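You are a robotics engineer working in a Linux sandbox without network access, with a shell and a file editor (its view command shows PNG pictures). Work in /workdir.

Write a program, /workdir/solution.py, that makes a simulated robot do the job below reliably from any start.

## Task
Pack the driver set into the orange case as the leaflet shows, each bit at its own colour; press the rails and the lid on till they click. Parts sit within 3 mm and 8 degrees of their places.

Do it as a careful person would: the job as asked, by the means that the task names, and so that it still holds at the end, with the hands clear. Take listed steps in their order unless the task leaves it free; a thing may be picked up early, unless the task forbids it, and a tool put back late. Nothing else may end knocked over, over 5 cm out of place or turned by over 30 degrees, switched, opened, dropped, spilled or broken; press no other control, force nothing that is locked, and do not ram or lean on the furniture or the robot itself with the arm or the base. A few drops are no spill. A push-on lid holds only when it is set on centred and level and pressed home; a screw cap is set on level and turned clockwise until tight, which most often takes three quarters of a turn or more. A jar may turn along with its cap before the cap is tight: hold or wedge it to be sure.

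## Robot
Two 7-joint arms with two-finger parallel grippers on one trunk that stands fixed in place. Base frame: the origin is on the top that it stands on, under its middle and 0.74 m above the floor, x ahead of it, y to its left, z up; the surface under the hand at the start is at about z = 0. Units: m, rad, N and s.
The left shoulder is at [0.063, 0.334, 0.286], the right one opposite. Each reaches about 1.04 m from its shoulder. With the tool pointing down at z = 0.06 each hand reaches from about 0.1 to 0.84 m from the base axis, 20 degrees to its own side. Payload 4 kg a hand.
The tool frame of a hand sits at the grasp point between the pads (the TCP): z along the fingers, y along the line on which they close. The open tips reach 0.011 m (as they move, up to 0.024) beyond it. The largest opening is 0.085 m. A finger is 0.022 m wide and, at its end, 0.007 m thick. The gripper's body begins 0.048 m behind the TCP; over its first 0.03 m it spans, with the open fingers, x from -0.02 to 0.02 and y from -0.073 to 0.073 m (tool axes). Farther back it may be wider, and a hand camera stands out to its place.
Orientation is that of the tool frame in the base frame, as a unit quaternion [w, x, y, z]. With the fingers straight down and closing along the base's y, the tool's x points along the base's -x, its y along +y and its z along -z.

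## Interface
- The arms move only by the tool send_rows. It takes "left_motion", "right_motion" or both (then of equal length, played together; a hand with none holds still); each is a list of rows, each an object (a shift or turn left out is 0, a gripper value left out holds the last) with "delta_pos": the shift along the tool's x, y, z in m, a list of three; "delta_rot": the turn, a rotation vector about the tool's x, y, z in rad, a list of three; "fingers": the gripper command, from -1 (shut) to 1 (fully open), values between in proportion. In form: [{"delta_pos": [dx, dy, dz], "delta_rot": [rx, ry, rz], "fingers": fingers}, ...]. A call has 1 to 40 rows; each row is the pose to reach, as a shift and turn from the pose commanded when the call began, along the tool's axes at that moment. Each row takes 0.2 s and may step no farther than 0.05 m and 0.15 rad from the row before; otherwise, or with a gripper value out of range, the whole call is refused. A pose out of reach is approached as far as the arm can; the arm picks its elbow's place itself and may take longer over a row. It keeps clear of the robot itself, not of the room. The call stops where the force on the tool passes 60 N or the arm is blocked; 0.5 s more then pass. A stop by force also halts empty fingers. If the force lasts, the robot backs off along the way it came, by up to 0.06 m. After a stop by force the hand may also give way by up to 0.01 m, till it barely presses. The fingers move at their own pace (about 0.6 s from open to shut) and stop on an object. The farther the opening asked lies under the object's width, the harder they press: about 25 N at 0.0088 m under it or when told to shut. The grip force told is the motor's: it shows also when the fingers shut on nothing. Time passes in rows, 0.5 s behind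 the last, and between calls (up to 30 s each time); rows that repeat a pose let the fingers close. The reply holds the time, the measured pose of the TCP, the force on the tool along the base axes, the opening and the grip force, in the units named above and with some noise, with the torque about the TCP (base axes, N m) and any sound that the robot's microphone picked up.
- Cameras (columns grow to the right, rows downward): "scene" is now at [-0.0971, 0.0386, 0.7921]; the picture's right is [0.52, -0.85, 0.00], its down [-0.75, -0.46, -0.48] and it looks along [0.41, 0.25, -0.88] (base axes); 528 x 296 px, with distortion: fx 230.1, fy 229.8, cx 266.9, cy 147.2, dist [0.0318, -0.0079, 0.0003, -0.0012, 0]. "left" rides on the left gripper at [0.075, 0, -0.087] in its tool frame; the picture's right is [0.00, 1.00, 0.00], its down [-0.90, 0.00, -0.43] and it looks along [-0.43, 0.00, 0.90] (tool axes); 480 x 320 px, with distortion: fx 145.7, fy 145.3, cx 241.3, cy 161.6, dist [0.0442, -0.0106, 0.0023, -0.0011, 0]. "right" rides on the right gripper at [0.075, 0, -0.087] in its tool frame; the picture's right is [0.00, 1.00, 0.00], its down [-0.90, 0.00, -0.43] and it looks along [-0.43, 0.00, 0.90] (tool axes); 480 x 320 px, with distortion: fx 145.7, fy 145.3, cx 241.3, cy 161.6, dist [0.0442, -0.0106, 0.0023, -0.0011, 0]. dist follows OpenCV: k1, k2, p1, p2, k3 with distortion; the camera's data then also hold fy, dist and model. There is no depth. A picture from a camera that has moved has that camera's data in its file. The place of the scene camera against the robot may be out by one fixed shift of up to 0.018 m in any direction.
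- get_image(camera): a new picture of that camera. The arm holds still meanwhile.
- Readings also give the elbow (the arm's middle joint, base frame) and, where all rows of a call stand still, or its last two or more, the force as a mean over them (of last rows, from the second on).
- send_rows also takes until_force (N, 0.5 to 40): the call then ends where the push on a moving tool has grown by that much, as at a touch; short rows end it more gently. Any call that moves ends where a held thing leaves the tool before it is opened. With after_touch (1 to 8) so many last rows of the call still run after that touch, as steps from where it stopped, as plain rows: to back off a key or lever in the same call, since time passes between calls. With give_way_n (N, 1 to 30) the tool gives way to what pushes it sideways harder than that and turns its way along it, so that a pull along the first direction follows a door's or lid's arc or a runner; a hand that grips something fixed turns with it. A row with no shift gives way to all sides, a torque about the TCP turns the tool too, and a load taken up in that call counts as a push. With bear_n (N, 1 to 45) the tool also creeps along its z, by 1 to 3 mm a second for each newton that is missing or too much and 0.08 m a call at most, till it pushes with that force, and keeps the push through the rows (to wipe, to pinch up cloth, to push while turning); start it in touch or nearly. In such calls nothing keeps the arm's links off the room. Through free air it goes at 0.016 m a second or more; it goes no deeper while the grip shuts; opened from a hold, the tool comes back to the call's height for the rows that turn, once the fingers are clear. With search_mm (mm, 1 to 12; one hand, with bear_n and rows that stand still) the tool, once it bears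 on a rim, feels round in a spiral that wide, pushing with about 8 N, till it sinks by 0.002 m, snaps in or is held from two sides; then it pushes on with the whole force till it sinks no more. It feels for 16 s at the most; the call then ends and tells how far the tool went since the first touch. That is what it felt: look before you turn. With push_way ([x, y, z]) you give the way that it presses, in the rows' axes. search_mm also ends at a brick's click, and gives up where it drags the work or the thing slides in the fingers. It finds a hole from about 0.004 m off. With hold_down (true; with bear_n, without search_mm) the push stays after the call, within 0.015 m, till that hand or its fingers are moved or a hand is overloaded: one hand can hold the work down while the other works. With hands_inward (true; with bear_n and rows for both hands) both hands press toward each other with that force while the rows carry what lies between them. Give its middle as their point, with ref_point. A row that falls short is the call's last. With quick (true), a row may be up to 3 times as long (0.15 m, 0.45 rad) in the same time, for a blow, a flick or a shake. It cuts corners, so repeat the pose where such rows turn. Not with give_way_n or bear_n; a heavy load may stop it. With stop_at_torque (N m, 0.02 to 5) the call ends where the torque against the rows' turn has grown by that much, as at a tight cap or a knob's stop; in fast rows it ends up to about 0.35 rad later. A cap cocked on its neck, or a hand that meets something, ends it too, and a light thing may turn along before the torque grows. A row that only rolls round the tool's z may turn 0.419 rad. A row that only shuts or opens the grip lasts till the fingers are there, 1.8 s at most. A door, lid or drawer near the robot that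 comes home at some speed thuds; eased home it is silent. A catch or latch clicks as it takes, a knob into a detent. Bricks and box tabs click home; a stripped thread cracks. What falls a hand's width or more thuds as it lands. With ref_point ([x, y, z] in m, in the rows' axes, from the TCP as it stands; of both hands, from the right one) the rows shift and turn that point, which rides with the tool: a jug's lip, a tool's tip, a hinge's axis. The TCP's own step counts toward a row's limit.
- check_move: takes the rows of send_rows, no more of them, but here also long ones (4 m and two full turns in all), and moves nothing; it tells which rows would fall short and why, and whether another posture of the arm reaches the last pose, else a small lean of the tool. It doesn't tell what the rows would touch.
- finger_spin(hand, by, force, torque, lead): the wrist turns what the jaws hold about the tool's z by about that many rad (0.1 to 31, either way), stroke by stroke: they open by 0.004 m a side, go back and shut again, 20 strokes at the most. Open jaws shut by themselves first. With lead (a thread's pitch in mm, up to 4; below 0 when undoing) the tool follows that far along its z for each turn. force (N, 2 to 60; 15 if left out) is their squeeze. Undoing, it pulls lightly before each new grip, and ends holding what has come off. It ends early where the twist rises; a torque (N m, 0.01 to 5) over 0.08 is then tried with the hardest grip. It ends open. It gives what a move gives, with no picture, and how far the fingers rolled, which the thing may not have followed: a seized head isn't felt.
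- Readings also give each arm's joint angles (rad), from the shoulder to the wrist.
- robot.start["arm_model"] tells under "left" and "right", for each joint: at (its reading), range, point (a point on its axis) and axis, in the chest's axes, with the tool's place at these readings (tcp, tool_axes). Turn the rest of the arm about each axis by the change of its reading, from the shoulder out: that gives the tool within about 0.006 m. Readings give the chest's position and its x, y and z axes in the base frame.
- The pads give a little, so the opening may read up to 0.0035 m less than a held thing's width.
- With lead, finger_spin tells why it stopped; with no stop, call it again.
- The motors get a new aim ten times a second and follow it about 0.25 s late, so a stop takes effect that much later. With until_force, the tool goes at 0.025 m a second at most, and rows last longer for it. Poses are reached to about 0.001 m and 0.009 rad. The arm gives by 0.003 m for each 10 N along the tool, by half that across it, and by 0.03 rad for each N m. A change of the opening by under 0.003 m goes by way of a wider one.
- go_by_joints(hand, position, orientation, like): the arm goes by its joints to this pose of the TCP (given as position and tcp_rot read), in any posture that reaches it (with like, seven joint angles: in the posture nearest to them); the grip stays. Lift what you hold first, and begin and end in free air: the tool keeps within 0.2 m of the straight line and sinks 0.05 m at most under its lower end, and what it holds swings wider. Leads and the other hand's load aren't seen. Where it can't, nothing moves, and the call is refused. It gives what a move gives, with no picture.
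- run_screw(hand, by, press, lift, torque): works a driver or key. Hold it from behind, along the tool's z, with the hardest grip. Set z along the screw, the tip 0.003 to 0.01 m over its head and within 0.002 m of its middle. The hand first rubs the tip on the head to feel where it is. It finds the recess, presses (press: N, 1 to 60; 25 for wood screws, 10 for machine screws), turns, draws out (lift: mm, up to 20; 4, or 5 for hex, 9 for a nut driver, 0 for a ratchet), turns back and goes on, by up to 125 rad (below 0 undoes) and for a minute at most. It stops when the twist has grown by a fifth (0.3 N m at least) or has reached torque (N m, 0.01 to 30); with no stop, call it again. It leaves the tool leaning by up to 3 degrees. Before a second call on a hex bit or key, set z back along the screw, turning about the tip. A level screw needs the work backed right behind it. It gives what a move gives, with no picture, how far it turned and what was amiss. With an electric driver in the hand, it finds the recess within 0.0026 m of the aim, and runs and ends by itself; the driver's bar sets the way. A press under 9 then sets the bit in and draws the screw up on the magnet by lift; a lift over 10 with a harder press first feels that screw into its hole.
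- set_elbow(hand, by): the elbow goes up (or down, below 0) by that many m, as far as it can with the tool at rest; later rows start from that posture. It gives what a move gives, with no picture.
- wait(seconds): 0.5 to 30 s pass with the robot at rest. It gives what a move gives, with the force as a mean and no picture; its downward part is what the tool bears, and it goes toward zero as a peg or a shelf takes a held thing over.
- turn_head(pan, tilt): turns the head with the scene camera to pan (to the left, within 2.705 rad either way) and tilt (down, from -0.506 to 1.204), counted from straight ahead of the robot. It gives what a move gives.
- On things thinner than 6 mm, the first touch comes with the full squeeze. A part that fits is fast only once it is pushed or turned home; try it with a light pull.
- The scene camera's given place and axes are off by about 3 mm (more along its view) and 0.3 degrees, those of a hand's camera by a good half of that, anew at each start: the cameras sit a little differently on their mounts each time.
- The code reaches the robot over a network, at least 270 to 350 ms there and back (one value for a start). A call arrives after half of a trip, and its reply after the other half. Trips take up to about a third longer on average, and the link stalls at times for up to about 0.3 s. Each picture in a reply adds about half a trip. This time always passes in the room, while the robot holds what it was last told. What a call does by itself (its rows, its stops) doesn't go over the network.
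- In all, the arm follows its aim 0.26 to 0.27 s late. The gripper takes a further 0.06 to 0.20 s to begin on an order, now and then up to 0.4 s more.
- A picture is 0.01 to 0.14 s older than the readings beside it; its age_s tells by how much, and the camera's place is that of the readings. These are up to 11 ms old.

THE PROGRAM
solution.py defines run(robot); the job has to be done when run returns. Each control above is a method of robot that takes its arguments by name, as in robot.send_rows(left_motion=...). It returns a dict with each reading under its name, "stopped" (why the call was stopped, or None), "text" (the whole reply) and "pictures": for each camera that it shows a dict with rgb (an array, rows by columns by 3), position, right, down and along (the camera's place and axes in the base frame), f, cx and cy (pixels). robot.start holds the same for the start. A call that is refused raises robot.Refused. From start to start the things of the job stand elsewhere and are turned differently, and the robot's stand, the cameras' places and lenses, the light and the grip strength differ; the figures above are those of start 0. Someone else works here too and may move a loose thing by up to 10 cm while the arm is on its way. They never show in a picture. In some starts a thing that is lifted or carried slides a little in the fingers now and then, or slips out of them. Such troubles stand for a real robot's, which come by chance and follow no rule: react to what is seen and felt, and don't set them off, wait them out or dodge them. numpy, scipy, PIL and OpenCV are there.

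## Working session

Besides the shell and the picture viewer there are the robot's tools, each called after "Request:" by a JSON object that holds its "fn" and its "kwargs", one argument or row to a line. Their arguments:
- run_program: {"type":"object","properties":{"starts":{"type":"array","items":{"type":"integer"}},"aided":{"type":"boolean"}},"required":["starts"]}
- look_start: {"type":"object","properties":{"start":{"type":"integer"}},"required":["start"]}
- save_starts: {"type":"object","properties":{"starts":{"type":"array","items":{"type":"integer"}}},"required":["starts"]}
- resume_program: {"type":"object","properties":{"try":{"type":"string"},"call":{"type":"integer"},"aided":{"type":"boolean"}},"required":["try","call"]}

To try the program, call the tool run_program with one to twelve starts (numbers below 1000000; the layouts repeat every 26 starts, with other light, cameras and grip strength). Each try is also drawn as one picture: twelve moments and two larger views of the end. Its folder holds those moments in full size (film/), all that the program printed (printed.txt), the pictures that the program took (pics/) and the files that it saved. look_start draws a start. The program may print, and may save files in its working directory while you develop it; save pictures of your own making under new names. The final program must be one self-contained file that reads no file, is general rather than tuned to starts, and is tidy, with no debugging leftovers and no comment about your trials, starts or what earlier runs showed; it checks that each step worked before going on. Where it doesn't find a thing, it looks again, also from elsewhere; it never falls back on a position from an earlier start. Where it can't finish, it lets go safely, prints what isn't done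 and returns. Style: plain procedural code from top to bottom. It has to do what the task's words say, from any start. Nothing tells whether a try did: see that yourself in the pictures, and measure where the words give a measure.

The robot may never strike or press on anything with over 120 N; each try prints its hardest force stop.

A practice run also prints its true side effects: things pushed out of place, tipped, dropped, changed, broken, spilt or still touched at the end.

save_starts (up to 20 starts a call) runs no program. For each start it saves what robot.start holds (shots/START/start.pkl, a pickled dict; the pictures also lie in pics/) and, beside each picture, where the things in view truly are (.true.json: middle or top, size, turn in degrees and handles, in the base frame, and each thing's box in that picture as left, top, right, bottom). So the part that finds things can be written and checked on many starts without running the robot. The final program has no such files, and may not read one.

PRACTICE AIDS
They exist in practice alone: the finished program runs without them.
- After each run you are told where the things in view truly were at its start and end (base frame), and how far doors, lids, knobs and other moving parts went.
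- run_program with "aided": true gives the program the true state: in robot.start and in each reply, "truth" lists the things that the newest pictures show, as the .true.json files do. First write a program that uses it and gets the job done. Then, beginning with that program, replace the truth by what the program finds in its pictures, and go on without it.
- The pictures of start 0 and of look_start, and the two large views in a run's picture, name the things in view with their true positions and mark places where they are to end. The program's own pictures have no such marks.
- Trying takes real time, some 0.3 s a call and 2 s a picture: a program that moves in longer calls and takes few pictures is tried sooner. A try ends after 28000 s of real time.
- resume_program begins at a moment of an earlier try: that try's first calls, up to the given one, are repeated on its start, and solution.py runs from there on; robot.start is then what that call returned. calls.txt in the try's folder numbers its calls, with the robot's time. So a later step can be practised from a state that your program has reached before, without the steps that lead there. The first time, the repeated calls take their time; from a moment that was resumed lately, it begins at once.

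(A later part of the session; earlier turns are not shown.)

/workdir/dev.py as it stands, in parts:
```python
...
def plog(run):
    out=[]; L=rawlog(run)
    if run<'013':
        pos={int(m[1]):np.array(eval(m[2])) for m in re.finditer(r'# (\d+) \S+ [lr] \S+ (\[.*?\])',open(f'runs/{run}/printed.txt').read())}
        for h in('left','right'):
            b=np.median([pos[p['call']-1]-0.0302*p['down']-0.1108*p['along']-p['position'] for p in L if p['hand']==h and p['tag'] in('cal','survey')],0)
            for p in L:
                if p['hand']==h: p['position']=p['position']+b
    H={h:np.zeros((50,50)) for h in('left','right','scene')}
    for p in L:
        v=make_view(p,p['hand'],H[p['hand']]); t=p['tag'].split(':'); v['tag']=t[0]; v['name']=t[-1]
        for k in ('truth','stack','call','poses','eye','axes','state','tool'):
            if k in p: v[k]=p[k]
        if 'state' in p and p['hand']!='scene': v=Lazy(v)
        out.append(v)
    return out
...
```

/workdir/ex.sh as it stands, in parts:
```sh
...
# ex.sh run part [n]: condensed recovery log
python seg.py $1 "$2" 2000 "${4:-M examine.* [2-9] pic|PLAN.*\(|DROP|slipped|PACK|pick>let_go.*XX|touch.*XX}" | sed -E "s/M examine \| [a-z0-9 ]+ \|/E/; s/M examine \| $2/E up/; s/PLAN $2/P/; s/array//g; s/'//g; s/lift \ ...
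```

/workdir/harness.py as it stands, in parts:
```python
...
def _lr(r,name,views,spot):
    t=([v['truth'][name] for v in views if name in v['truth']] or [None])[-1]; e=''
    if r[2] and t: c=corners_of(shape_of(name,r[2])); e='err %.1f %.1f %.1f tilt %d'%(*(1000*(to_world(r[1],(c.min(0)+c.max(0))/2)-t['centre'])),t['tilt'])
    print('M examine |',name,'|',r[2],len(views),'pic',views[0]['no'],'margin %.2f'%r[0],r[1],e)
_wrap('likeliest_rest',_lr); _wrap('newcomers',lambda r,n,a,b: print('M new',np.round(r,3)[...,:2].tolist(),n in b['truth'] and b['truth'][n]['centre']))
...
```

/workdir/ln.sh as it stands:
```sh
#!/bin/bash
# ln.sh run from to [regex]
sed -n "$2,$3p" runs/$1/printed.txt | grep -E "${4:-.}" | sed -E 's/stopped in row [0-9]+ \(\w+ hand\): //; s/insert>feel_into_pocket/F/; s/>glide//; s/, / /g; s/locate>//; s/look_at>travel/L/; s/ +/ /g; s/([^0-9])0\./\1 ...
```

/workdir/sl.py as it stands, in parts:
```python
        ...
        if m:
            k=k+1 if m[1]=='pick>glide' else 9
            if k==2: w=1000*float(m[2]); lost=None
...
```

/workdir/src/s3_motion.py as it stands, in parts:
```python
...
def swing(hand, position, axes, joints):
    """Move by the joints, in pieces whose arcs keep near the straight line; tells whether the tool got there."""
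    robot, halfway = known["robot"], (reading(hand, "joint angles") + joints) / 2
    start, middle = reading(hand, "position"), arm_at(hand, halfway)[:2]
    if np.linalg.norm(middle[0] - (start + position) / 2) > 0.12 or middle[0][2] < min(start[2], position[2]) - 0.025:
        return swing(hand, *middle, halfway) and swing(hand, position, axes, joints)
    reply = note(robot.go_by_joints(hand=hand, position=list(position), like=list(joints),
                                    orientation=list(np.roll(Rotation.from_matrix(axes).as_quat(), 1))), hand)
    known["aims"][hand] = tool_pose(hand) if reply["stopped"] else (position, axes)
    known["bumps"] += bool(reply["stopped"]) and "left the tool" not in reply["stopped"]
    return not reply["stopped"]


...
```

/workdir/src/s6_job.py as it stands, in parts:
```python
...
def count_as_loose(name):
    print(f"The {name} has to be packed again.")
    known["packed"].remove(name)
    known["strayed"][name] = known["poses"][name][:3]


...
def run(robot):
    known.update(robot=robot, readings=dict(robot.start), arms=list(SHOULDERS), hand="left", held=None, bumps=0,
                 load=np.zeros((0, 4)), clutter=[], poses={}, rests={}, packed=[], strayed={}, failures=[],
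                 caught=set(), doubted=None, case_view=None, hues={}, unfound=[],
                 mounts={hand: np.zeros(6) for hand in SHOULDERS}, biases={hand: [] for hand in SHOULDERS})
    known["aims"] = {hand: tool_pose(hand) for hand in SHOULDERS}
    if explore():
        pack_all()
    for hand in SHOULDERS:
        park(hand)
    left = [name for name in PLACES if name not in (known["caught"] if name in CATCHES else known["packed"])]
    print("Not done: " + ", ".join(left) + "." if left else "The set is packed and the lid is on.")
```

Request:
{"fn": "run_program", "kwargs": {
  "starts": [200,201,202,203,204,205,206,207,208,209,210,211],
  "aided": true
}}

```text
start 200: the program ran to its end; ended at 3008 s after 1088 calls; force stops 0; side effects: none; picture: runs/026_start200/film.png
truly, at the start (base frame, m): orange driver case middle [0.383, 0.147, 0.01], turned -91.0 degrees; red collar bit middle [0.447, -0.172, 0.033], turned -104.0 degrees; orange collar bit middle [0.466, -0.097, 0.033], turned -104.0 degrees; yellow collar bit middle [0.434, -0.223, 0.033], turned -104.0 degrees; green collar bit middle [0.479, -0.046, 0.033], turned -104.0 degrees; blue collar bit middle [0.46, -0.122, 0.033], turned -104.0 degrees; purple collar bit middle [0.441, -0.197, 0.033], turned -104.0 degrees; white collar bit middle [0.472, -0.071, 0.033], turned -104.0 degrees; pink collar bit middle [0.453, -0.147, 0.033], turned -104.0 degrees; eight millimetre socket middle [0.187, -0.102, 0.014], turned 168.0 degrees; ten millimetre socket middle [0.281, -0.176, 0.014], turned -2.0 degrees; twelve millimetre socket middle [0.36, -0.071, 0.014], turned 55.0 degrees; fourteen millimetre socket middle [0.603, -0.141, 0.014], turned 171.0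 degrees; seventeen millimetre socket middle [0.255, 0.259, 0.014], turned 28.0 degrees; extension bar middle [0.36, -0.217, 0.027], turned -125.0 degrees; ratchet middle [0.314, -0.046, 0.012], turned -88.0 degrees
truly, at the end (base frame, m): orange driver case middle [0.383, 0.147, 0.01], turned -91.0 degrees; red collar bit middle [0.397, 0.138, 0.025], turned 58.0 degrees; orange collar bit middle [0.421, 0.144, 0.026], turned -3.0 degrees; green collar bit middle [0.478, -0.047, 0.033], turned -104.0 degrees; blue collar bit middle [0.459, -0.123, 0.033], turned -104.0 degrees; purple collar bit middle [0.44, -0.199, 0.033], turned -104.0 degrees; pink collar bit middle [0.453, -0.148, 0.033], turned -104.0 degrees; eight millimetre socket middle [0.401, 0.222, 0.024], turned -150.0 degrees; ten millimetre socket middle [0.4, 0.197, 0.024], turned 78.0 degrees; twelve millimetre socket middle [0.403, 0.181, 0.029], turned 122.0 degrees; fourteen millimetre socket middle [0.264, -0.084, 0.014], turned 149.0 degrees; seventeen millimetre socket middle [0.398, 0.106, 0.024], turned -7.0 degrees; extension bar middle [0.397, 0.073, 0.037], turned -126.0 degrees; ratchet middle [0.364, 0.147, 0.026], turned -91.0 degrees; teal bit driver middle [0.332, 0.149, 0.025], turned -91.0 degrees; long bit rail middle [0.438, 0.182, 0.021], turned -91.0 degrees

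start 201: the program ran to its end; ended at 3001 s after 1060 calls; force stops 0; side effects: none; picture: runs/026_start201/film.png
truly, at the start (base frame, m): orange driver case middle [0.365, 0.15, 0.01], turned -90.0 degrees; red collar bit middle [0.459, -0.169, 0.033], turned -82.0 degrees; orange collar bit middle [0.448, -0.092, 0.033], turned -82.0 degrees; yellow collar bit middle [0.467, -0.221, 0.033], turned -82.0 degrees; green collar bit middle [0.441, -0.04, 0.033], turned -82.0 degrees; blue collar bit middle [0.452, -0.118, 0.033], turned -82.0 degrees; purple collar bit middle [0.463, -0.195, 0.033], turned -82.0 degrees; white collar bit middle [0.445, -0.066, 0.033], turned -82.0 degrees; pink collar bit middle [0.456, -0.143, 0.033], turned -82.0 degrees; eight millimetre socket middle [0.405, 0.023, 0.014], turned -52.0 degrees; ten millimetre socket middle [0.568, -0.211, 0.014], turned -130.0 degrees; twelve millimetre socket middle [0.486, 0.217, 0.014], turned 52.0 degrees; fourteen millimetre socket middle [0.26, 0.048, 0.014], turned -17.0 degrees; seventeen millimetre socket middle [0.17, 0.185, 0.014], turned 171.0 degrees; extension bar middle [0.392, -0.188, 0.027], turned -113.0 degrees; ratchet middle [0.295, -0.073, 0.012], turned -88.0 degrees
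truly, at the end (base frame, m): orange driver case middle [0.367, 0.157, 0.01], turned -91.0 degrees; red collar bit middle [0.422, 0.232, 0.045], turned -64.0 degrees; orange collar bit middle [0.422, 0.212, 0.045], turned -141.0 degrees; yellow collar bit middle [0.4, 0.175, 0.026], turned -2.0 degrees; blue collar bit middle [0.452, -0.118, 0.033], turned -82.0 degrees; purple collar bit middle [0.463, -0.195, 0.033], turned -82.0 degrees; pink collar bit middle [0.455, -0.143, 0.033], turned -82.0 degrees; eight millimetre socket middle [0.385, 0.233, 0.024], turned -30.0 degrees; ten millimetre socket middle [0.385, 0.207, 0.024], turned -146.0 degrees; twelve millimetre socket middle [0.383, 0.179, 0.024], turned 149.0 degrees; fourteen millimetre socket middle [0.382, 0.149, 0.024], turned 32.0 degrees; seventeen millimetre socket middle [0.381, 0.115, 0.024], turned 166.0 degrees; extension bar middle [0.381, 0.083, 0.037], turned -69.0 degrees; ratchet middle [0.345, 0.146, 0.032], turned -83.0 degrees; teal bit driver middle [0.273, 0.13, 0.011], turned -94.0 degrees; long bit rail middle [0.422, 0.192, 0.021], turned -91.0 degrees

start 202: the program ran to its end; ended at 3003 s after 1219 calls; force stops 0; side effects: none; picture: runs/026_start202/film.png
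truly, at the start (base frame, m): orange driver case middle [0.348, 0.157, 0.01], turned -85.0 degrees; red collar bit middle [0.421, -0.111, 0.033], turned -81.0 degrees; orange collar bit middle [0.41, -0.034, 0.033], turned -81.0 degrees; yellow collar bit middle [0.429, -0.163, 0.033], turned -81.0 degrees; green collar bit middle [0.402, 0.017, 0.033], turned -81.0 degrees; blue collar bit middle [0.413, -0.06, 0.033], turned -81.0 degrees; purple collar bit middle [0.425, -0.137, 0.033], turned -81.0 degrees; white collar bit middle [0.406, -0.008, 0.033], turned -81.0 degrees; pink collar bit middle [0.417, -0.086, 0.033], turned -81.0 degrees; eight millimetre socket middle [0.401, -0.279, 0.014], turned 178.0 degrees; ten millimetre socket middle [0.477, 0.003, 0.014], turned 179.0 degrees; twelve millimetre socket middle [0.472, 0.141, 0.014], turned -162.0 degrees; fourteen millimetre socket middle [0.229, -0.055, 0.014], turned 58.0 degrees; seventeen millimetre socket middle [0.329, -0.27, 0.014], turned -161.0 degrees; extension bar middle [0.346, -0.065, 0.027], turned -104.0 degrees; ratchet middle [0.286, -0.034, 0.012], turned -97.0 degrees
truly, at the end (base frame, m): orange driver case middle [0.348, 0.157, 0.01], turned -85.0 degrees; red collar bit middle [0.396, 0.236, 0.045], turned -89.0 degrees; orange collar bit middle [0.397, 0.218, 0.045], turned -85.0 degrees; yellow collar bit middle [0.398, 0.198, 0.045], turned -86.0 degrees; green collar bit middle [0.401, 0.179, 0.045], turned -85.0 degrees; blue collar bit middle [0.402, 0.158, 0.045], turned -85.0 degrees; purple collar bit middle [0.405, 0.126, 0.045], turned -84.0 degrees; white collar bit middle [0.406, 0.106, 0.045], turned -85.0 degrees; pink collar bit middle [0.409, 0.086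, 0.045], turned -85.0 degrees; eight millimetre socket middle [0.357, 0.234, 0.024], turned -177.0 degrees; ten millimetre socket middle [0.36, 0.209, 0.024], turned 109.0 degrees; twelve millimetre socket middle [0.362, 0.181, 0.024], turned -147.0 degrees; fourteen millimetre socket middle [0.365, 0.151, 0.024], turned 114.0 degrees; seventeen millimetre socket middle [0.367, 0.118, 0.024], turned -173.0 degrees; extension bar middle [0.371, 0.086, 0.037], turned -179.0 degrees; ratchet middle [0.329, 0.156, 0.026], turned -85.0 degrees

start 203: the program ran to its end; ended at 3003 s after 1110 calls; force stops 0; side effects: kit socket is still touched; kit bit yellow is still touched; kit bit green is still touched; picture: runs/026_start203/film.png
truly, at the start (base frame, m): orange driver case middle [0.675, 0.631, 0.01], turned 146.0 degrees; yellow collar bit middle [0.558, 0.24, 0.033], turned -135.0 degrees; green collar bit middle [0.687, 0.368, 0.033], turned -135.0 degrees; purple collar bit middle [0.576, 0.258, 0.033], turned -135.0 degrees; white collar bit middle [0.668, 0.35, 0.033], turned -135.0 degrees; eight millimetre socket middle [0.476, 0.367, 0.014], turned -128.0 degrees; ten millimetre socket middle [0.343, 0.286, 0.014], turned -12.0 degrees; twelve millimetre socket middle [0.394, 0.388, 0.014], turned -97.0 degrees; fourteen millimetre socket middle [0.434, 0.329, 0.014], turned 162.0 degrees; seventeen millimetre socket middle [0.837, 0.498, 0.014], turned 3.0 degrees; extension bar middle [0.426, 0.433, 0.027], turned -158.0 degrees; ratchet middle [0.595, 0.465, 0.012], turned 84.0 degrees; teal bit driver middle [0.526, 0.585, 0.011], turned 121.0 degrees; long bit rail middle [0.754, 0.863, 0.011], turned 136.0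 degrees; short bit rail middle [0.625, 0.108, 0.011], turned -48.0 degrees; clear case lid middle [0.903, 0.727, 0.046], turned -141.0 degrees
truly, at the end (base frame, m): orange driver case middle [0.675, 0.631, 0.01], turned 146.0 degrees; red collar bit middle [0.707, 0.544, 0.045], turned -46.0 degrees; orange collar bit middle [0.691, 0.555, 0.045], turned -77.0 degrees; yellow collar bit middle [0.674, 0.566, 0.045], turned 68.0 degrees; green collar bit middle [0.657, 0.577, 0.045], turned -35.0 degrees; blue collar bit middle [0.434, 0.285, 0.006], turned -120.0 degrees; purple collar bit middle [0.574, 0.257, 0.033], turned -135.0 degrees; white collar bit middle [0.666, 0.349, 0.033], turned -135.0 degrees; pink collar bit middle [0.611, 0.294, 0.033], turned -135.0 degrees; ten millimetre socket middle [0.707, 0.59, 0.024], turned 176.0 degrees; twelve millimetre socket middle [0.685, 0.606, 0.024], turned 4.0 degrees; fourteen millimetre socket middle [0.406, 0.201, 0.01], turned 179.0 degrees; seventeen millimetre socket middle [0.632, 0.641, 0.024], turned -14.0 degrees; extension bar middle [0.604, 0.66, 0.037], turned -87.0 degrees; ratchet middle [0.686, 0.647, 0.026], turned 146.0 degrees; teal bit driver middle [0.705, 0.674, 0.025], turned 146.0 degrees

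start 204: the program ran to its end; ended at 3004 s after 1154 calls; force stops 0; side effects: none; picture: runs/026_start204/film.png
truly, at the start (base frame, m): orange driver case middle [0.357, 0.209, 0.01], turned -96.0 degrees; red collar bit middle [0.468, -0.115, 0.033], turned -77.0 degrees; orange collar bit middle [0.45, -0.039, 0.033], turned -77.0 degrees; yellow collar bit middle [0.479, -0.166, 0.033], turned -77.0 degrees; green collar bit middle [0.439, 0.012, 0.033], turned -77.0 degrees; blue collar bit middle [0.456, -0.064, 0.033], turned -77.0 degrees; purple collar bit middle [0.473, -0.14, 0.033], turned -77.0 degrees; white collar bit middle [0.445, -0.013, 0.033], turned -77.0 degrees; pink collar bit middle [0.462, -0.089, 0.033], turned -77.0 degrees; eight millimetre socket middle [0.202, 0.056, 0.014], turned -130.0 degrees; ten millimetre socket middle [0.238, -0.111, 0.014], turned 2.0 degrees; twelve millimetre socket middle [0.194, -0.036, 0.014], turned 48.0 degrees; fourteen millimetre socket middle [0.438, -0.236, 0.014], turned 7.0 degrees; seventeen millimetre socket middle [0.313, -0.009, 0.014], turned -26.0 degrees; extension bar middle [0.314, -0.082, 0.027], turned -74.0 degrees; ratchet middle [0.385, -0.195, 0.012], turned -89.0 degrees
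truly, at the end (base frame, m): orange driver case middle [0.357, 0.209, 0.01], turned -96.0 degrees; red collar bit middle [0.416, 0.279, 0.045], turned -101.0 degrees; orange collar bit middle [0.414, 0.26, 0.045], turned -96.0 degrees; yellow collar bit middle [0.413, 0.24, 0.045], turned -118.0 degrees; green collar bit middle [0.41, 0.22, 0.045], turned -96.0 degrees; blue collar bit middle [0.408, 0.2, 0.045], turned -97.0 degrees; purple collar bit middle [0.406, 0.168, 0.045], turned -33.0 degrees; white collar bit middle [0.404, 0.148, 0.045], turned -110.0 degrees; pink collar bit middle [0.402, 0.129, 0.045], turned -142.0 degrees; eight millimetre socket middle [0.382, 0.283, 0.024], turned -171.0 degrees; ten millimetre socket middle [0.379, 0.258, 0.024], turned 77.0 degrees; twelve millimetre socket middle [0.375, 0.23, 0.024], turned -101.0 degrees; fourteen millimetre socket middle [0.373, 0.2, 0.024], turned 11.0 degrees; seventeen millimetre socket middle [0.368, 0.167, 0.024], turned -37.0 degrees; extension bar middle [0.364, 0.134, 0.037], turned -110.0 degrees; ratchet middle [0.338, 0.212, 0.026], turned -96.0 degrees

start 205: the program ran to its end; ended at 2456 s after 938 calls; force stops 0; side effects: none; picture: runs/026_start205/film.png
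truly, at the start (base frame, m): orange driver case middle [0.756, 0.524, 0.01], turned -135.0 degrees; red collar bit middle [0.605, 0.226, 0.033], turned -133.0 degrees; orange collar bit middle [0.658, 0.283, 0.033], turned -133.0 degrees; yellow collar bit middle [0.569, 0.188, 0.033], turned -133.0 degrees; green collar bit middle [0.694, 0.321, 0.033], turned -133.0 degrees; purple collar bit middle [0.587, 0.207, 0.033], turned -133.0 degrees; white collar bit middle [0.676, 0.302, 0.033], turned -133.0 degrees; eight millimetre socket middle [0.393, 0.367, 0.014], turned -78.0 degrees; ten millimetre socket middle [0.519, 0.577, 0.014], turned 76.0 degrees; twelve millimetre socket middle [0.753, 0.351, 0.014], turned -147.0 degrees; fourteen millimetre socket middle [0.394, 0.208, 0.014], turned 174.0 degrees; seventeen millimetre socket middle [0.552, 0.281, 0.014], turned 96.0 degrees; extension bar middle [0.437, 0.401, 0.027], turned -165.0 degrees; ratchet middle [0.617, 0.584, 0.012], turned -160.0 degrees; teal bit driver middle [0.56, 0.402, 0.011], turned -150.0 degrees; long bit rail middle [0.673, 0.744, 0.011], turned -141.0 degrees
truly, at the end (base frame, m): orange driver case middle [0.755, 0.524, 0.01], turned -135.0 degrees; red collar bit middle [0.847, 0.539, 0.045], turned -110.0 degrees; orange collar bit middle [0.835, 0.526, 0.045], turned -102.0 degrees; yellow collar bit middle [0.819, 0.511, 0.045], turned -134.0 degrees; green collar bit middle [0.805, 0.497, 0.045], turned 45.0 degrees; blue collar bit middle [0.79, 0.482, 0.045], turned -135.0 degrees; purple collar bit middle [0.768, 0.46, 0.045], turned -135.0 degrees; white collar bit middle [0.753, 0.446, 0.045], turned -104.0 degrees; pink collar bit middle [0.739, 0.431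, 0.045], turned -149.0 degrees; eight millimetre socket middle [0.821, 0.566, 0.024], turned -96.0 degrees; ten millimetre socket middle [0.802, 0.548, 0.024], turned -41.0 degrees; twelve millimetre socket middle [0.782, 0.528, 0.024], turned -159.0 degrees; fourteen millimetre socket middle [0.761, 0.507, 0.024], turned -136.0 degrees; seventeen millimetre socket middle [0.738, 0.484, 0.024], turned 80.0 degrees; extension bar middle [0.715, 0.46, 0.037], turned 160.0 degrees; ratchet middle [0.742, 0.538, 0.026], turned -135.0 degrees

start 206: the program ran to its end; ended at 3005 s after 1154 calls; force stops 0; side effects: none; picture: runs/026_start206/film.png
truly, at the start (base frame, m): orange driver case middle [0.348, 0.279, 0.01], turned -90.0 degrees; red collar bit middle [0.417, -0.046, 0.033], turned -99.0 degrees; orange collar bit middle [0.429, 0.032, 0.033], turned -99.0 degrees; yellow collar bit middle [0.409, -0.097, 0.033], turned -99.0 degrees; green collar bit middle [0.437, 0.083, 0.033], turned -99.0 degrees; blue collar bit middle [0.425, 0.006, 0.033], turned -99.0 degrees; purple collar bit middle [0.413, -0.071, 0.033], turned -99.0 degrees; white collar bit middle [0.433, 0.057, 0.033], turned -99.0 degrees; pink collar bit middle [0.421, -0.02, 0.033], turned -99.0 degrees; eight millimetre socket middle [0.265, -0.156, 0.014], turned -88.0 degrees; ten millimetre socket middle [0.358, 0.05, 0.014], turned -135.0 degrees; twelve millimetre socket middle [0.261, 0.051, 0.014], turned 102.0 degrees; fourteen millimetre socket middle [0.386, -0.171, 0.014], turned -145.0 degrees; seventeen millimetre socket middle [0.456, 0.137, 0.014], turned -137.0 degrees; extension bar middle [0.264, 0.008, 0.027], turned -110.0 degrees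; ratchet middle [0.201, 0.31, 0.012], turned 68.0 degrees
truly, at the end (base frame, m): orange driver case middle [0.344, 0.265, 0.01], turned -93.0 degrees; red collar bit middle [0.402, 0.339, 0.045], turned -93.0 degrees; orange collar bit middle [0.401, 0.32, 0.045], turned -84.0 degrees; yellow collar bit middle [0.4, 0.298, 0.045], turned -89.0 degrees; green collar bit middle [0.399, 0.279, 0.045], turned -93.0 degrees; blue collar bit middle [0.398, 0.259, 0.045], turned -93.0 degrees; purple collar bit middle [0.396, 0.227, 0.045], turned -63.0 degrees; white collar bit middle [0.395, 0.207, 0.045], turned -63.0 degrees; pink collar bit middle [0.394, 0.187, 0.045], turned -61.0 degrees; eight millimetre socket middle [0.364, 0.34, 0.024], turned -3.0 degrees; ten millimetre socket middle [0.362, 0.314, 0.024], turned -156.0 degrees; twelve millimetre socket middle [0.361, 0.286, 0.024], turned -107.0 degrees; fourteen millimetre socket middle [0.36, 0.257, 0.024], turned -117.0 degrees; seventeen millimetre socket middle [0.358, 0.224, 0.024], turned 128.0 degrees; extension bar middle [0.356, 0.191, 0.037], turned -147.0 degrees; ratchet middle [0.324, 0.267, 0.026], turned -93.0 degrees

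start 207: the program ran to its end; ended at 3003 s after 1079 calls; force stops 0; side effects: none; picture: runs/026_start207/film.png
truly, at the start (base frame, m): orange driver case middle [0.405, 0.162, 0.01], turned -82.0 degrees; red collar bit middle [0.461, -0.109, 0.033], turned -90.0 degrees; orange collar bit middle [0.461, -0.031, 0.033], turned -90.0 degrees; yellow collar bit middle [0.461, -0.161, 0.033], turned -90.0 degrees; green collar bit middle [0.461, 0.021, 0.033], turned -90.0 degrees; blue collar bit middle [0.461, -0.057, 0.033], turned -90.0 degrees; purple collar bit middle [0.461, -0.135, 0.033], turned -90.0 degrees; white collar bit middle [0.461, -0.005, 0.033], turned -90.0 degrees; pink collar bit middle [0.461, -0.083, 0.033], turned -90.0 degrees; eight millimetre socket middle [0.181, -0.044, 0.014], turned 62.0 degrees; ten millimetre socket middle [0.165, 0.081, 0.014], turned -168.0 degrees; twelve millimetre socket middle [0.312, -0.146, 0.014], turned -83.0 degrees; fourteen millimetre socket middle [0.233, 0.078, 0.014], turned -160.0 degrees; seventeen millimetre socket middle [0.23, -0.226, 0.014], turned -38.0 degrees; extension bar middle [0.404, -0.086, 0.027], turned -106.0 degrees; ratchet middle [0.438, -0.263, 0.012], turned -10.0 degrees
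truly, at the end (base frame, m): orange driver case middle [0.403, 0.161, 0.01], turned -82.0 degrees; red collar bit middle [0.446, 0.243, 0.045], turned -71.0 degrees; orange collar bit middle [0.449, 0.223, 0.045], turned -82.0 degrees; yellow collar bit middle [0.449, 0.204, 0.045], turned -83.0 degrees; green collar bit middle [0.452, 0.184, 0.045], turned -83.0 degrees; blue collar bit middle [0.455, 0.164, 0.045], turned -85.0 degrees; purple collar bit middle [0.459, 0.132, 0.045], turned -82.0 degrees; white collar bit middle [0.464, 0.113, 0.045], turned -97.0 degrees; pink collar bit middle [0.468, 0.093, 0.045], turned -10.0 degrees; eight millimetre socket middle [0.408, 0.238, 0.024], turned 4.0 degrees; ten millimetre socket middle [0.412, 0.213, 0.024], turned 167.0 degrees; twelve millimetre socket middle [0.417, 0.185, 0.024], turned -90.0 degrees; fourteen millimetre socket middle [0.42, 0.155, 0.024], turned -62.0 degrees; seventeen millimetre socket middle [0.425, 0.122, 0.024], turned 46.0 degrees; extension bar middle [0.43, 0.09, 0.037], turned -39.0 degrees; ratchet middle [0.384, 0.158, 0.026], turned -82.0 degrees

start 208: the program ran to its end; ended at 3000 s after 1189 calls; force stops 0; side effects: none; picture: runs/026_start208/film.png
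truly, at the start (base frame, m): orange driver case middle [0.382, 0.263, 0.01], turned 84.0 degrees; red collar bit middle [0.449, -0.074, 0.033], turned -84.0 degrees; orange collar bit middle [0.44, 0.003, 0.033], turned -84.0 degrees; yellow collar bit middle [0.455, -0.126, 0.033], turned -84.0 degrees; green collar bit middle [0.435, 0.055, 0.033], turned -84.0 degrees; blue collar bit middle [0.443, -0.023, 0.033], turned -84.0 degrees; purple collar bit middle [0.452, -0.1, 0.033], turned -84.0 degrees; white collar bit middle [0.438, 0.029, 0.033], turned -84.0 degrees; pink collar bit middle [0.446, -0.049, 0.033], turned -84.0 degrees; eight millimetre socket middle [0.256, 0.101, 0.014], turned 38.0 degrees; ten millimetre socket middle [0.263, 0.153, 0.014], turned -159.0 degrees; twelve millimetre socket middle [0.649, -0.03, 0.014], turned -174.0 degrees; fourteen millimetre socket middle [0.249, -0.194, 0.014], turned -104.0 degrees; seventeen millimetre socket middle [0.293, -0.102, 0.014], turned -145.0 degrees; extension bar middle [0.357, -0.028, 0.027], turned -70.0 degrees; ratchet middle [0.133, 0.009, 0.012], turned -56.0 degrees
truly, at the end (base frame, m): orange driver case middle [0.382, 0.263, 0.01], turned 84.0 degrees; red collar bit middle [0.321, 0.193, 0.045], turned -97.0 degrees; orange collar bit middle [0.323, 0.212, 0.045], turned -97.0 degrees; yellow collar bit middle [0.325, 0.232, 0.045], turned -97.0 degrees; green collar bit middle [0.327, 0.252, 0.045], turned 162.0 degrees; blue collar bit middle [0.328, 0.272, 0.045], turned -97.0 degrees; purple collar bit middle [0.332, 0.304, 0.045], turned -51.0 degrees; white collar bit middle [0.334, 0.324, 0.045], turned -38.0 degrees; pink collar bit middle [0.336, 0.344,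 0.045], turned 73.0 degrees; eight millimetre socket middle [0.358, 0.189, 0.024], turned 115.0 degrees; ten millimetre socket middle [0.361, 0.215, 0.024], turned -111.0 degrees; twelve millimetre socket middle [0.364, 0.243, 0.024], turned 142.0 degrees; fourteen millimetre socket middle [0.367, 0.273, 0.024], turned -51.0 degrees; seventeen millimetre socket middle [0.37, 0.305, 0.024], turned -96.0 degrees; extension bar middle [0.373, 0.339, 0.037], turned -18.0 degrees; ratchet middle [0.401, 0.261, 0.026], turned 84.0 degrees

start 209: the program ran to its end; ended at 3003 s after 1160 calls; force stops 0; side effects: none; picture: runs/026_start209/film.png
truly, at the start (base frame, m): orange driver case middle [0.33, 0.184, 0.01], turned -95.0 degrees; red collar bit middle [0.454, -0.181, 0.033], turned -99.0 degrees; orange collar bit middle [0.465, -0.104, 0.033], turned -99.0 degrees; yellow collar bit middle [0.446, -0.232, 0.033], turned -99.0 degrees; green collar bit middle [0.473, -0.053, 0.033], turned -99.0 degrees; blue collar bit middle [0.461, -0.13, 0.033], turned -99.0 degrees; purple collar bit middle [0.45, -0.207, 0.033], turned -99.0 degrees; white collar bit middle [0.469, -0.078, 0.033], turned -99.0 degrees; pink collar bit middle [0.457, -0.155, 0.033], turned -99.0 degrees; eight millimetre socket middle [0.524, -0.004, 0.014], turned -162.0 degrees; ten millimetre socket middle [0.388, -0.201, 0.014], turned 67.0 degrees; twelve millimetre socket middle [0.48, 0.152, 0.014], turned -29.0 degrees; fourteen millimetre socket middle [0.214, -0.225, 0.014], turned -71.0 degrees; seventeen millimetre socket middle [0.213, -0.11, 0.014], turned 1.0 degrees; extension bar middle [0.259, -0.113, 0.027], turned -77.0 degrees;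 ratchet middle [0.189, 0.017, 0.012], turned 143.0 degrees
truly, at the end (base frame, m): orange driver case middle [0.33, 0.184, 0.01], turned -95.0 degrees; blue collar bit middle [0.383, 0.176, 0.045], turned -30.0 degrees; purple collar bit middle [0.381, 0.144, 0.045], turned 156.0 degrees; white collar bit middle [0.379, 0.124, 0.045], turned -101.0 degrees; pink collar bit middle [0.377, 0.104, 0.045], turned -77.0 degrees; twelve millimetre socket middle [0.348, 0.205, 0.024], turned -18.0 degrees; fourteen millimetre socket middle [0.345, 0.175, 0.024], turned 26.0 degrees; seventeen millimetre socket middle [0.342, 0.142, 0.024], turned 119.0 degrees; extension bar middle [0.34, 0.109, 0.037], turned -52.0 degrees; ratchet middle [0.312, 0.187, 0.026], turned -95.0 degrees; teal bit driver middle [0.278, 0.191, 0.025], turned -95.0 degrees; long bit rail middle [0.387, 0.215, 0.021], turned -95.0 degrees; short bit rail middle [0.379, 0.124, 0.021], turned -96.0 degrees; clear case lid middle [0.325, 0.124, 0.063], turned 85.0 degrees; long torch body middle [0.37, -0.634, 0.066], turned -90.0 degrees; leaflet middle [0.612, 0.244, 0.133], turned -88.0 degrees

start 210: the program ran to its end; ended at 2865 s after 1065 calls; force stops 0; side effects: none; picture: runs/026_start210/film.png
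truly, at the start (base frame, m): orange driver case middle [0.386, 0.196, 0.01], turned -73.0 degrees; red collar bit middle [0.455, -0.162, 0.033], turned -94.0 degrees; orange collar bit middle [0.46, -0.084, 0.033], turned -94.0 degrees; yellow collar bit middle [0.452, -0.214, 0.033], turned -94.0 degrees; green collar bit middle [0.464, -0.032, 0.033], turned -94.0 degrees; blue collar bit middle [0.459, -0.11, 0.033], turned -94.0 degrees; purple collar bit middle [0.453, -0.188, 0.033], turned -94.0 degrees; white collar bit middle [0.462, -0.058, 0.033], turned -94.0 degrees; pink collar bit middle [0.457, -0.136, 0.033], turned -94.0 degrees; ten millimetre socket middle [0.29, -0.168, 0.014], turned -161.0 degrees; twelve millimetre socket middle [0.29, 0.021, 0.014], turned 173.0 degrees; fourteen millimetre socket middle [0.332, 0.011, 0.014], turned 163.0 degrees; seventeen millimetre socket middle [0.389, -0.023, 0.014], turned -71.0 degrees; extension bar middle [0.142, -0.03, 0.027], turned -113.0 degrees; ratchet middle [0.204, 0.093, 0.012], turned -174.0 degrees; teal bit driver middle [0.35, -0.091, 0.011], turned 23.0 degrees
truly, at the end (base frame, m): orange driver case middle [0.386, 0.196, 0.01], turned -73.0 degrees; fourteen millimetre socket middle [0.404, 0.193, 0.024], turned -57.0 degrees; seventeen millimetre socket middle [0.413, 0.161, 0.024], turned -55.0 degrees; ratchet middle [0.368, 0.19, 0.026], turned -73.0 degrees; teal bit driver middle [0.296, 0.185, 0.011], turned -71.0 degrees; long bit rail middle [0.427, 0.246, 0.021], turned -73.0 degrees; short bit rail middle [0.454, 0.158, 0.021], turned -73.0 degrees; clear case lid middle [0.399, 0.47, 0.046], turned 103.0 degrees; long torch body middle [0.37, -0.634, 0.066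], turned -90.0 degrees; burnt lamp module middle [0.29, -0.514, 0.012], turned -90.0 degrees

start 211: the program ran to its end; ended at 3003 s after 1091 calls; force stops 0; side effects: none; picture: runs/026_start211/film.png
truly, at the start (base frame, m): orange driver case middle [0.405, 0.172, 0.01], turned -97.0 degrees; red collar bit middle [0.414, -0.181, 0.033], turned -83.0 degrees; orange collar bit middle [0.404, -0.103, 0.033], turned -83.0 degrees; yellow collar bit middle [0.42, -0.232, 0.033], turned -83.0 degrees; green collar bit middle [0.398, -0.051, 0.033], turned -83.0 degrees; blue collar bit middle [0.408, -0.129, 0.033], turned -83.0 degrees; purple collar bit middle [0.417, -0.206, 0.033], turned -83.0 degrees; white collar bit middle [0.401, -0.077, 0.033], turned -83.0 degrees; pink collar bit middle [0.411, -0.155, 0.033], turned -83.0 degrees; eight millimetre socket middle [0.271, 0.163, 0.014], turned -100.0 degrees; ten millimetre socket middle [0.089, -0.143, 0.014], turned 131.0 degrees; twelve millimetre socket middle [0.262, 0.108, 0.014], turned -150.0 degrees; fourteen millimetre socket middle [0.499, -0.235, 0.014], turned -55.0 degrees; seventeen millimetre socket middle [0.251, 0.334, 0.014], turned -96.0 degrees; extension bar middle [0.331, -0.144, 0.027], turned -55.0 degrees; ratchet middle [0.1, 0.023, 0.012], turned -61.0 degrees
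truly, at the end (base frame, m): orange driver case middle [0.405, 0.172, 0.01], turned -97.0 degrees; yellow collar bit middle [0.42, -0.232, 0.033], turned -83.0 degrees; green collar bit middle [0.398, -0.052, 0.033], turned -83.0 degrees; blue collar bit middle [0.407, -0.129, 0.033], turned -83.0 degrees; purple collar bit middle [0.417, -0.206, 0.033], turned -83.0 degrees; white collar bit middle [0.401, -0.077, 0.033], turned -83.0 degrees; pink collar bit middle [0.411, -0.155, 0.033], turned -83.0 degrees; eight millimetre socket middle [0.43, 0.245, 0.024], turned -81.0 degrees; ten millimetre socket middle [0.315, 0.005, 0.014], turned 180.0 degrees; twelve millimetre socket middle [0.256, 0.166, 0.014], turned -122.0 degrees; extension bar middle [0.413, 0.097, 0.037], turned -33.0 degrees; ratchet middle [0.386, 0.174, 0.026], turned -96.0 degrees; teal bit driver middle [0.353, 0.18, 0.025], turned -97.0 degrees; long bit rail middle [0.463, 0.201, 0.021], turned -97.0 degrees; short bit rail middle [0.452, 0.11, 0.021], turned -97.0 degrees; clear case lid middle [0.414, 0.425, 0.046], turned -85.0 degrees
```

```bash
cd /workdir && cat > ev.py <<'E'
import sys,re,glob
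# ev.py 026 [part]: one line per drop, with what followed
for d in sorted(glob.glob(f'/workdir/runs/{sys.argv[1]}*')):
    L=open(d+'/printed.txt',errors='replace').read().split('\n'); out=[]; last=None; cur=None
    for i,l in enumerate(L):
        t=None
        if 'slipped' in l: cur=l[4:].split(' has')[0]; t='\n  %d %s:'%(i+1,cur)
        elif cur is None and not l.startswith(('Not done','The set','Timeout')) and 'Error' not in l: continue
        elif l.startswith('TRUE') and ' | 1 pic' not in l: t='T'+re.sub(r'[. ]+',' ',re.search(r'\(.*\]',l)[0]).replace(', ',',').replace('[ ','[').replace(' ]',']').replace(') [',')[')
        elif l.startswith('M examine') and ' 1 pic' not in l:
            m=re.search(r'\| (\(.*?\)|None) \d pic \d+ margin (\S+).*?(err (\S+) (\S+) (\S+) tilt (\d+))? *$',l); e=m[3] and max(abs(float(m[k])) for k in(4,5,6))
            t='E'+m[1].replace(' ','')+(' m'+m[2])*(float(m[2])<0)+(' e%d/%s'%(e,m[7]) if e and e>2.5 else ' e?' if e is None else '')
        elif l.startswith('PLAN') and 'pitch' in l: t='p' if l[5:].startswith(cur) else 'p:'+l[5:].split(' (')[0].replace('socket ','s')
        elif l.startswith('PACK'):
            if '| False' in l: t='FAIL'+(':'+l[5:].split(' |')[0])*(not l[5:].startswith(cur))
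            elif l[5:].startswith(cur): t='OK'; cur=None
        elif 'packed again' in l: t='out:'+l[4:].split(' has')[0].replace('socket ','s')
        elif l.startswith('#'):
            f=l.split()
            if 'REFUSED' in l: t='refused'
            elif f[2]=='pick>glide' and 'touch' in l: t='touch'
            elif f[2].startswith('pick>let_go'): t='width'
            elif f[2].startswith('set_down>let_go'): t='set'
            elif 'stopped' in l and 'touch' not in l and 'left the tool' not in l: t='STOP'
        elif l.startswith(('Not done','The set','Timeout')) or 'Error' in l: t='\n  '+l[:60]
        if t and t!=last: out.append(t)
        last=t or last
    W=int(sys.argv[2]) if len(sys.argv)>2 else 230
    print('\n'.join(x[:W] for x in (d.split('start')[1]+' '.join(out)).split('\n')))
E
python ev.py 026
```

```text
200
  501 red: T(0,-90)[-9 13 20] p:s12 out:s12 
  547 socket 12: T(0,-90)[-34 14 20] p touch T(0,-90)[-34 14 20] p touch T(0,-90)[-34 14 20] p touch T(0,-90)[-34 14 20] p touch T(0,-90)[-34 14 20] p touch T(0,-90)[-34 14 20] p touch T(0,-90)[-34 14 20] p touch T(0,-90)[-34 14 2
  1188 socket 14: E(0,-90) p set E(0,0) p set p:orange 
  1259 orange: T(0,-90)[5 37 20] p width T(0,-90)[2 38 20] p touch T(0,-90)[2 38 20] p touch T(0,-90)[2 38 20] p touch 
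      if known['readings']['clock']>_LIMIT: raise TimeoutError 
  TimeoutError: dev limit
201
  163 short rail: E(0,0) e121/90 p width E(0,0) e121/90 p width E(0,0) e121/90 p width E(0,0) e121/90 p width E(0,0) e121/90 p width E(0,0) e121/90 p width E(0,0) e121/90 p width E(0,0) e121/90 p width E(0,0) e121/90 p width E(0,0
  439 ratchet: T(0,0)[49 -7 20] p set E(0,0) p OK 
  533 driver: E(0,0) FAIL E(0,0) FAIL p:s8 p:s10 p:s12 p:s14 p:s17 p:extension p:red 
  781 red: T(0,-90)[-67 1 20] p touch width T(0,-90)[-69 3 20] p width T(0,-90)[-58 3 20] p width T(0,-90)[-67 5 20] p width T(0,-90)[-80 4 20] p width T(0,-90)[-80 4 20] p width T(0,-90)[-78 5 20] p width T(0,-90)[-90 6 20] p set
  1082 orange: T(0,-53)[-14 3 30] p set E(0,-90) p set E(0,0) p OK 
  1202 yellow: T(0,-90)[-9 30 20] p width T(0,-90)[-13 31 20] p width T(0,-90)[-15 32 20] p width T(0,-90)[-19 33 20] p 
      if known['readings']['clock']>_LIMIT: raise TimeoutError 
  TimeoutError: dev limit
202
  295 socket 8: E(0,-180) m-0.16 e? T(0,0)[-90 37 21] p OK 
  375 socket 10: T(0,0)[-23 16 11] p OK 
  462 socket 14: T(0,-58)[12 16 12] p set E(0,-90) p refused set E(0,0) p OK 
  602 socket 17: T(0,0)[64 47 33] p OK 
  672 extension: T(0,0)[77 28 20] p OK 
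  950 lid: E(0,0) m-0.10 e? FAIL E(0,0) m-0.17 e? E(0,0) m-0.22 e? E(0,0) m-0.18 e? FAIL 
      if known['readings']['clock']>_LIMIT: raise TimeoutError 
  TimeoutError: dev limit
203
  159 long rail: E(-90,0) p set E(0,-90) p set E(0,-90) p set E(0,0) p 
  279 long rail: E(0,0) p OK 
  360 short rail: E(90,0) p set E(90,0) p set E(0,-90) p set E(0,0) p OK 
  500 ratchet: T(0,0)[-0 -8 20] p set E(0,0) p OK 
  630 socket 10: E(0,-180) m-0.17 e206/90 E(0,-90) p set E(0,0) p OK 
  842 orange: E(0,0) p OK 
  897 yellow: E(0,0) p 
  935 yellow: T(0,-90)[-28 58 32] p set E(0,-90) p set E(0,-90) p set E(0,0) p OK 
  1094 blue: T(0,-65)[17 27 19] p:s14 out:s14 
  1129 socket 14: E(0,-180) e465/90 p:s12 out:s12 set E(0,-180) e467/90 p width E(0,-180) e465/90 p width E(0,-180) e466/90 p width E(0,-180) e465/90 p width E(0,-180) e466/90 p width E(0,-180) e465/90 p width E(0,-180) e466/90 E(
      if known['readings']['clock']>_LIMIT: raise TimeoutError 
  TimeoutError: dev limit
204
  274 socket 10: E(0,-90) m-0.25 e? E(0,-90) p set E(0,-90) p set E(0,0) p 
  389 socket 10: E(0,-180) m-0.11 e? E(0,-90) p set E(0,-90) p 
  471 socket 10: E(0,-90) m-0.23 e116/90 E(0,-90) p set E(0,0) p 
  541 socket 10: E(0,-90) p set E(0,0) p OK 
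  620 socket 12: E(0,-180) m-0.13 e? T(0,-90)[20 4 20] p set E(0,-90) p 
  695 socket 12: E(0,-90) p set E(0,0) p OK 
  798 socket 17: T(0,0)[82 1 21] p OK 
  1050 pink: T(0,-21)[46 44 19] p:white out:white set T(0,-21)[46 44 19] p:purple out:purple set T(0,-21)[48 45 19] p set E(0,0) p:purple E(0,0) p:white E(0,-90) p set E(0,-90) p refused set E(0,0) p OK 
  1352 lid: E(0,0) m-0.20 e? 
      if known['readings']['clock']>_LIMIT: raise TimeoutError 
  TimeoutError: dev limit
205
  205 socket 8: T(0,-90)[-4 5 20] p set E(0,-90) p set E(0,0) p OK 
  332 socket 10: T(0,-90)[87 -34 21] p set E(0,-90) p set E(0,0) p OK 
  451 socket 12: T(0,-123)[5 12 11] p set E(0,-90) p set E(0,0) p OK 
  565 socket 14: T(0,0)[32 26 21] p OK 
  622 socket 17: T(0,0)[29 10 21] p OK 
  685 extension: T(0,0)[62 1 20] p OK 
  743 red: T(0,-90)[-41 54 32] p set E(0,-90) p set E(0,-90) p set E(0,0) p OK 
  1017 white: T(0,0)[45 -33 20] p OK 
  1129 lid: T(-6,10)[49 14 0] p set E(0,0) p OK 
  The set is packed and the lid is on.
206
  201 ratchet: T(0,0)[-3 -19 17] p set E(0,0) p OK 
  349 socket 10: T(0,0)[-39 5 21] p OK 
  431 socket 12: T(0,-90)[-3 -50 36] p set E(0,-90) p refused set E(0,0) p OK 
  576 socket 14: T(0,-90)[55 -38 20] p set E(0,-90) p set E(0,0) p OK 
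  700 socket 17: T(0,-118)[41 13 12] p width T(0,-90)[41 -1 21] p touch T(0,-90)[41 -1 21] p touch T(0,-90)[41 -1 21] p touch T(0,-90)[41 -1 21] p touch T(0,-90)[41 -1 21] p touch T(0,-90)[41 -1 21] p touch T(0,-90)[41 -1 21] p to
  976 extension: E(0,-90) p set E(0,0) p set E(0,0) p OK 
  1400 lid: 
      if known['readings']['clock']>_LIMIT: raise TimeoutError 
  TimeoutError: dev limit
207
  169 long rail: E(-90,0) p set E(-90,0) p E(-90,0) p set E(-90,0) p set E(0,-90) p set E(0,-90) p set E(0,0) p set E(0,0) p OK 
  500 short rail: T(0,0)[55 17 20] p set E(0,0) p OK 
  586 ratchet: T(0,0)[11 13 20] p set E(0,0) p OK 
  770 socket 14: T(0,-79)[-15 -0 20] p set E(0,-90) p set E(0,0) p OK 
  1121 pink: T(0,-38)[-39 -42 19] p set E(0,0) p OK 
  1218 lid: E(0,0) m-0.18 e? E(0,0) m-0.16 e? E(0,0) m-0.22 e? 
      if known['readings']['clock']>_LIMIT: raise TimeoutError 
  TimeoutError: dev limit
208
  291 socket 8: E(0,-180) m-0.01 e10/180 FAIL E(0,-180) e10/180 p set E(0,-90) p set E(0,0) p OK 
  655 socket 10: T(0,0)[-34 17 21] p OK 
  722 socket 12: T(0,0)[44 16 11] p OK 
  803 socket 14: T(0,-109)[6 13 14] p set E(0,-90) p set E(0,0) p OK 
  950 extension: T(0,0)[-6 25 20] p touch OK 
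  1091 green: E(0,-90) p set E(0,-90) p set E(0,0) p OK 
  1292 pink: T(0,-90)[-12 5 21] p:s12 out:s12 set T(0,-90)[-12 5 21] p set E(0,0) p:s12 E(0,-90) p refused set E(0,0) p OK 
      if known['readings']['clock']>_LIMIT: raise TimeoutError 
  TimeoutError: dev limit
209
  367 socket 17: E(0,-90) p set E(0,-90) p set E(0,0) p OK 
  564 yellow: T(0,-90)[37 -37 27] p set E(0,-90) p set E(0,0) p OK 
  715 blue: T(0,-78)[2 -5 28] p set E(0,-90) p set E(0,0) p OK 
  833 purple: T(0,-90)[49 -33 20] p width T(0,-90)[47 -32 20] p width T(0,-90)[53 -33 20] p set E(0,-90) p set E(0,-90) p set E(0,0) e4/0 p OK 
  1029 white: T(0,0)[20 59 20] p OK 
  1093 pink: E(0,-90) p set E(0,0) p OK 
  1188 lid: E(0,0) m-0.20 e? E(0,0) m-0.16 e? FAIL 
      if known['readings']['clock']>_LIMIT: raise TimeoutError 
  TimeoutError: dev limit
210
  148 long rail: T(0,0)[-58 -1 20] p set E(0,0) p OK 
  243 short rail: E(0,0) p 
  284 short rail: E(0,-180) m-0.17 e? E(0,0) p touch E(0,0) p touch E(0,0) p touch E(0,0) p touch E(0,0) p set E(0,0) p OK 
  494 ratchet: T(0,0)[-40 -22 20] p set E(0,0) p OK 
  601 driver: E(0,0) FAIL E(0,0) FAIL p:s8 p:s10 p:s12 p:s14 
  727 socket 14: E(0,-90) p set E(0,-90) p refused set E(0,0) p 
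  809 socket 14: E(0,-180) m-0.25 e121/90 E(0,-90) m-0.05 e189/90 E(0,-90) m-0.02 e188/90 E(0,-90) m-0.13 e181/90 E(0,-90) p touch E(0,-90) p set E(0,-90) p set E(0,0) p OK 
  1099 orange: T(0,0)[-8 26 20] p OK 
  Not done: driver, lid.
211
  216 ratchet: E(0,0) p set E(0,0) p OK 
  319 socket 8: E(0,-90) p set E(0,-90) p set E(0,0) p OK 
  580 red: E(0,-90) p set E(0,0) p OK 
  667 orange: T(0,-90)[-12 34 20] p:s12 out:s12 set T(0,-90)[-12 34 20] p width T(0,-90)[-15 34 20] p width T(0,-90)[-19 34 20] p width T(0,-90)[-24 35 20] p width T(0,-90)[-26 35 20] p width T(0,-90)[-27 36 20] p:s10 out:s10 touc
      if known['readings']['clock']>_LIMIT: raise TimeoutError 
  TimeoutError: dev limit
```

```bash
cd /workdir && R="^PLAN.*pitch|pick>glide"; W=175; export W; ./ln.sh 026_start201 781 900 "$R" | head -22; echo; ./ln.sh 026_start209 833 880 "$R" | head -5; echo;  ./ln.sh 026_start211 730 790 "$R" | head -5; echo; ./ln.sh 026_start200 547 620 "$R" | head -8; echo; ./ln.sh 026_start206 700 790 "$R" | head -10
```

```text
PLAN red ('left' 'pitch' [-.0 -.0] 'cost' [.85 .0] 'lift' [.04 .04] ([.366 .217 .02 4.7124]) ([ .3387 -.0934 . 3.6652]) (0 -90) (0 -90))
645 pick l 1866.8 [.3599 .2168 .085] [.0 .0 -.4] .0627 
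647 pick l 1870.4 [.3599 .2171 .0465] [-.5 .4 .1] .0627 touch
648 pick l 1871.9 [.366 .2123 .052] [4.7 -9.1 11.4] .0323 
PLAN red ('left' 'pitch' [-.0 -.0] 'cost' [.89 .0] 'lift' [.04 .04] ([.368 .219 .02 4.7124]) ([ .3387 -.0934 . 4.1888]) (0 -90) (0 -90))
662 pick l 1931.8 [.362 .2189 .0886] [-.1 .1 .9] .0622 
664 pick l 1934.9 [.362 .2192 .0481] [-.8 -.7 .0] .0622 
665 pick l 1936.6 [.3645 .2148 .0557] [-.7 -5.7 18.5] .0 
PLAN red ('right' 'pitch' [.45 .45] 'cost' [1.79 .9] 'lift' [.04 .04] ([.368 .208 .02 4.7124]) ([ .3387 -.0934 . 5.7596]) (0 -90) (0 -90))
683 pick r 1991.0 [.3648 .208 .0885] [-.4 .3 .9] .0619 
686 pick r 1994.7 [.365 .2081 .0471] [-.1 .0 -.2] .0619 
687 pick r 1996.6 [.3652 .2076 .0482] [.0 -1.8 1.7] .0324 
PLAN red ('right' 'pitch' [-.0 -.0] 'cost' [.87 .0] 'lift' [.04 .04] ([.37 .217 .02 4.5379]) ([ .3387 -.0934 . 3.6652]) (0 -90) (0 -90))
701 pick r 2034.4 [.3644 .2183 .0855] [-.8 -.5 .1] .0617 
703 pick r 2037.6 [.3641 .2175 .0464] [-.3 .1 1.5] .0617 
704 pick r 2039.3 [.3659 .2178 .0555] [-1.4 -5.0 14.5] .0 

PLAN purple ('right' 'pitch' [.45 .45] 'cost' [1.72 .9] 'lift' [.04 .04] ([.293 .138 .02 4.5379]) ([ .3513 -.0077 . 4.1888]) (0 -90) (0 -90))
697 pick r 1784.0 [.2904 .1378 .0908] [.0 .2 .1] .0627 
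699 pick r 1787.0 [.2905 .1378 .0506] [.2 .4 -.3] .0627 
700 pick r 1788.6 [.2897 .1387 .0538] [-1.7 -.7 5.7] .0228 

579 pick r 1538.8 [.4434 .1812 .0539] [.4 .2 .2] .0797 
580 pick r 1540.4 [.4437 .1823 .0566] [-.4 -1.3 3.3] .0 
PLAN orange ('right' 'pitch' [.15 .15] 'cost' [3.81 .3] 'lift' [.06 .04] ([.441 .183 .02 1.5717]) ([ .5144 -.1565 . .5236]) (0 -90) (0 -90))
594 pick r 1583.0 [.4437 .183 .1148] [-.5 -.2 .3] .0798 
596 pick r 1586.9 [.4431 .1823 .0545] [-.5 -.2 .2] .0798 

PLAN socket 12 ('left' 'pitch' [-.0 -.0] 'cost' [.86 .0] 'lift' [.04 .04] ([.398 .18 .0202 .3491]) ([ .3436 -.0843 . 5.7596]) (0 -90) (0 -90))
447 pick l 1121.4 [.3958 .1857 .0857] [-.3 -.1 -.1] .0386 
449 pick l 1124.5 [.3967 .1849 .0517] [1.7 -.5 -.6] .0386 touch
450 pick l 1125.8 [.3963 .1863 .0876] [-.5 -.6 -.6] .0386 
PLAN socket 12 ('left' 'pitch' [-.0 -.0] 'cost' [.86 .0] 'lift' [.04 .04] ([.398 .18 .0202 .3491]) ([ .3436 -.0843 . 5.7596]) (0 -90) (0 -90))
462 pick l 1161.4 [.3959 .1853 .0856] [-.2 .2 .3] .0386 
464 pick l 1164.6 [.3962 .1862 .0523] [-.8 .1 1.9] .0392 touch
465 pick l 1165.8 [.3953 .1859 .0852] [-.5 .3 -.2] .0392 

PLAN socket 17 ('left' 'pitch' [.15 .64] 'cost' [6.43 1.28] 'lift' [.06 .04] ([.361 .238 .0115 2.6161]) ([ .3523 -.1897 . .5236]) (0 -118) (0 -90))
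587 pick l 1533.3 [.3726 .2315 .1068] [-.9 .3 -.6] .0706 
589 pick l 1537.4 [.3722 .2312 .0476] [-.5 -.8 1.4] .0706 
590 pick l 1539.1 [.3771 .236 .0547] [2.9 10.2 18.5] .0003 
PLAN socket 17 ('left' 'pitch' [-.0 -.0] 'cost' [.88 .0] 'lift' [.04 .04] ([.347 .238 .0205 2.9671]) ([.3179 .091 . 2.618 ]) (0 -90) (0 -90))
604 pick l 1588.0 [.3623 .2352 .091] [.5 .1 .8] .0353 
606 pick l 1591.0 [.3624 .2356 .0601] [.1 -.2 1.6] .0353 touch
607 pick l 1592.3 [.3615 .2363 .0915] [-.7 -.4 -1.2] .0353 
PLAN socket 17 ('right' 'pitch' [-.0 -.0] 'cost' [.88 .0] 'lift' [.04 .04] ([.347 .238 .0205 2.9671]) ([.3179 .091 . 3.1416]) (0 -90) (0 -90))
624 pick r 1659.2 [.3624 .2359 .0913] [-.8 -.4 .0] .0348 
```

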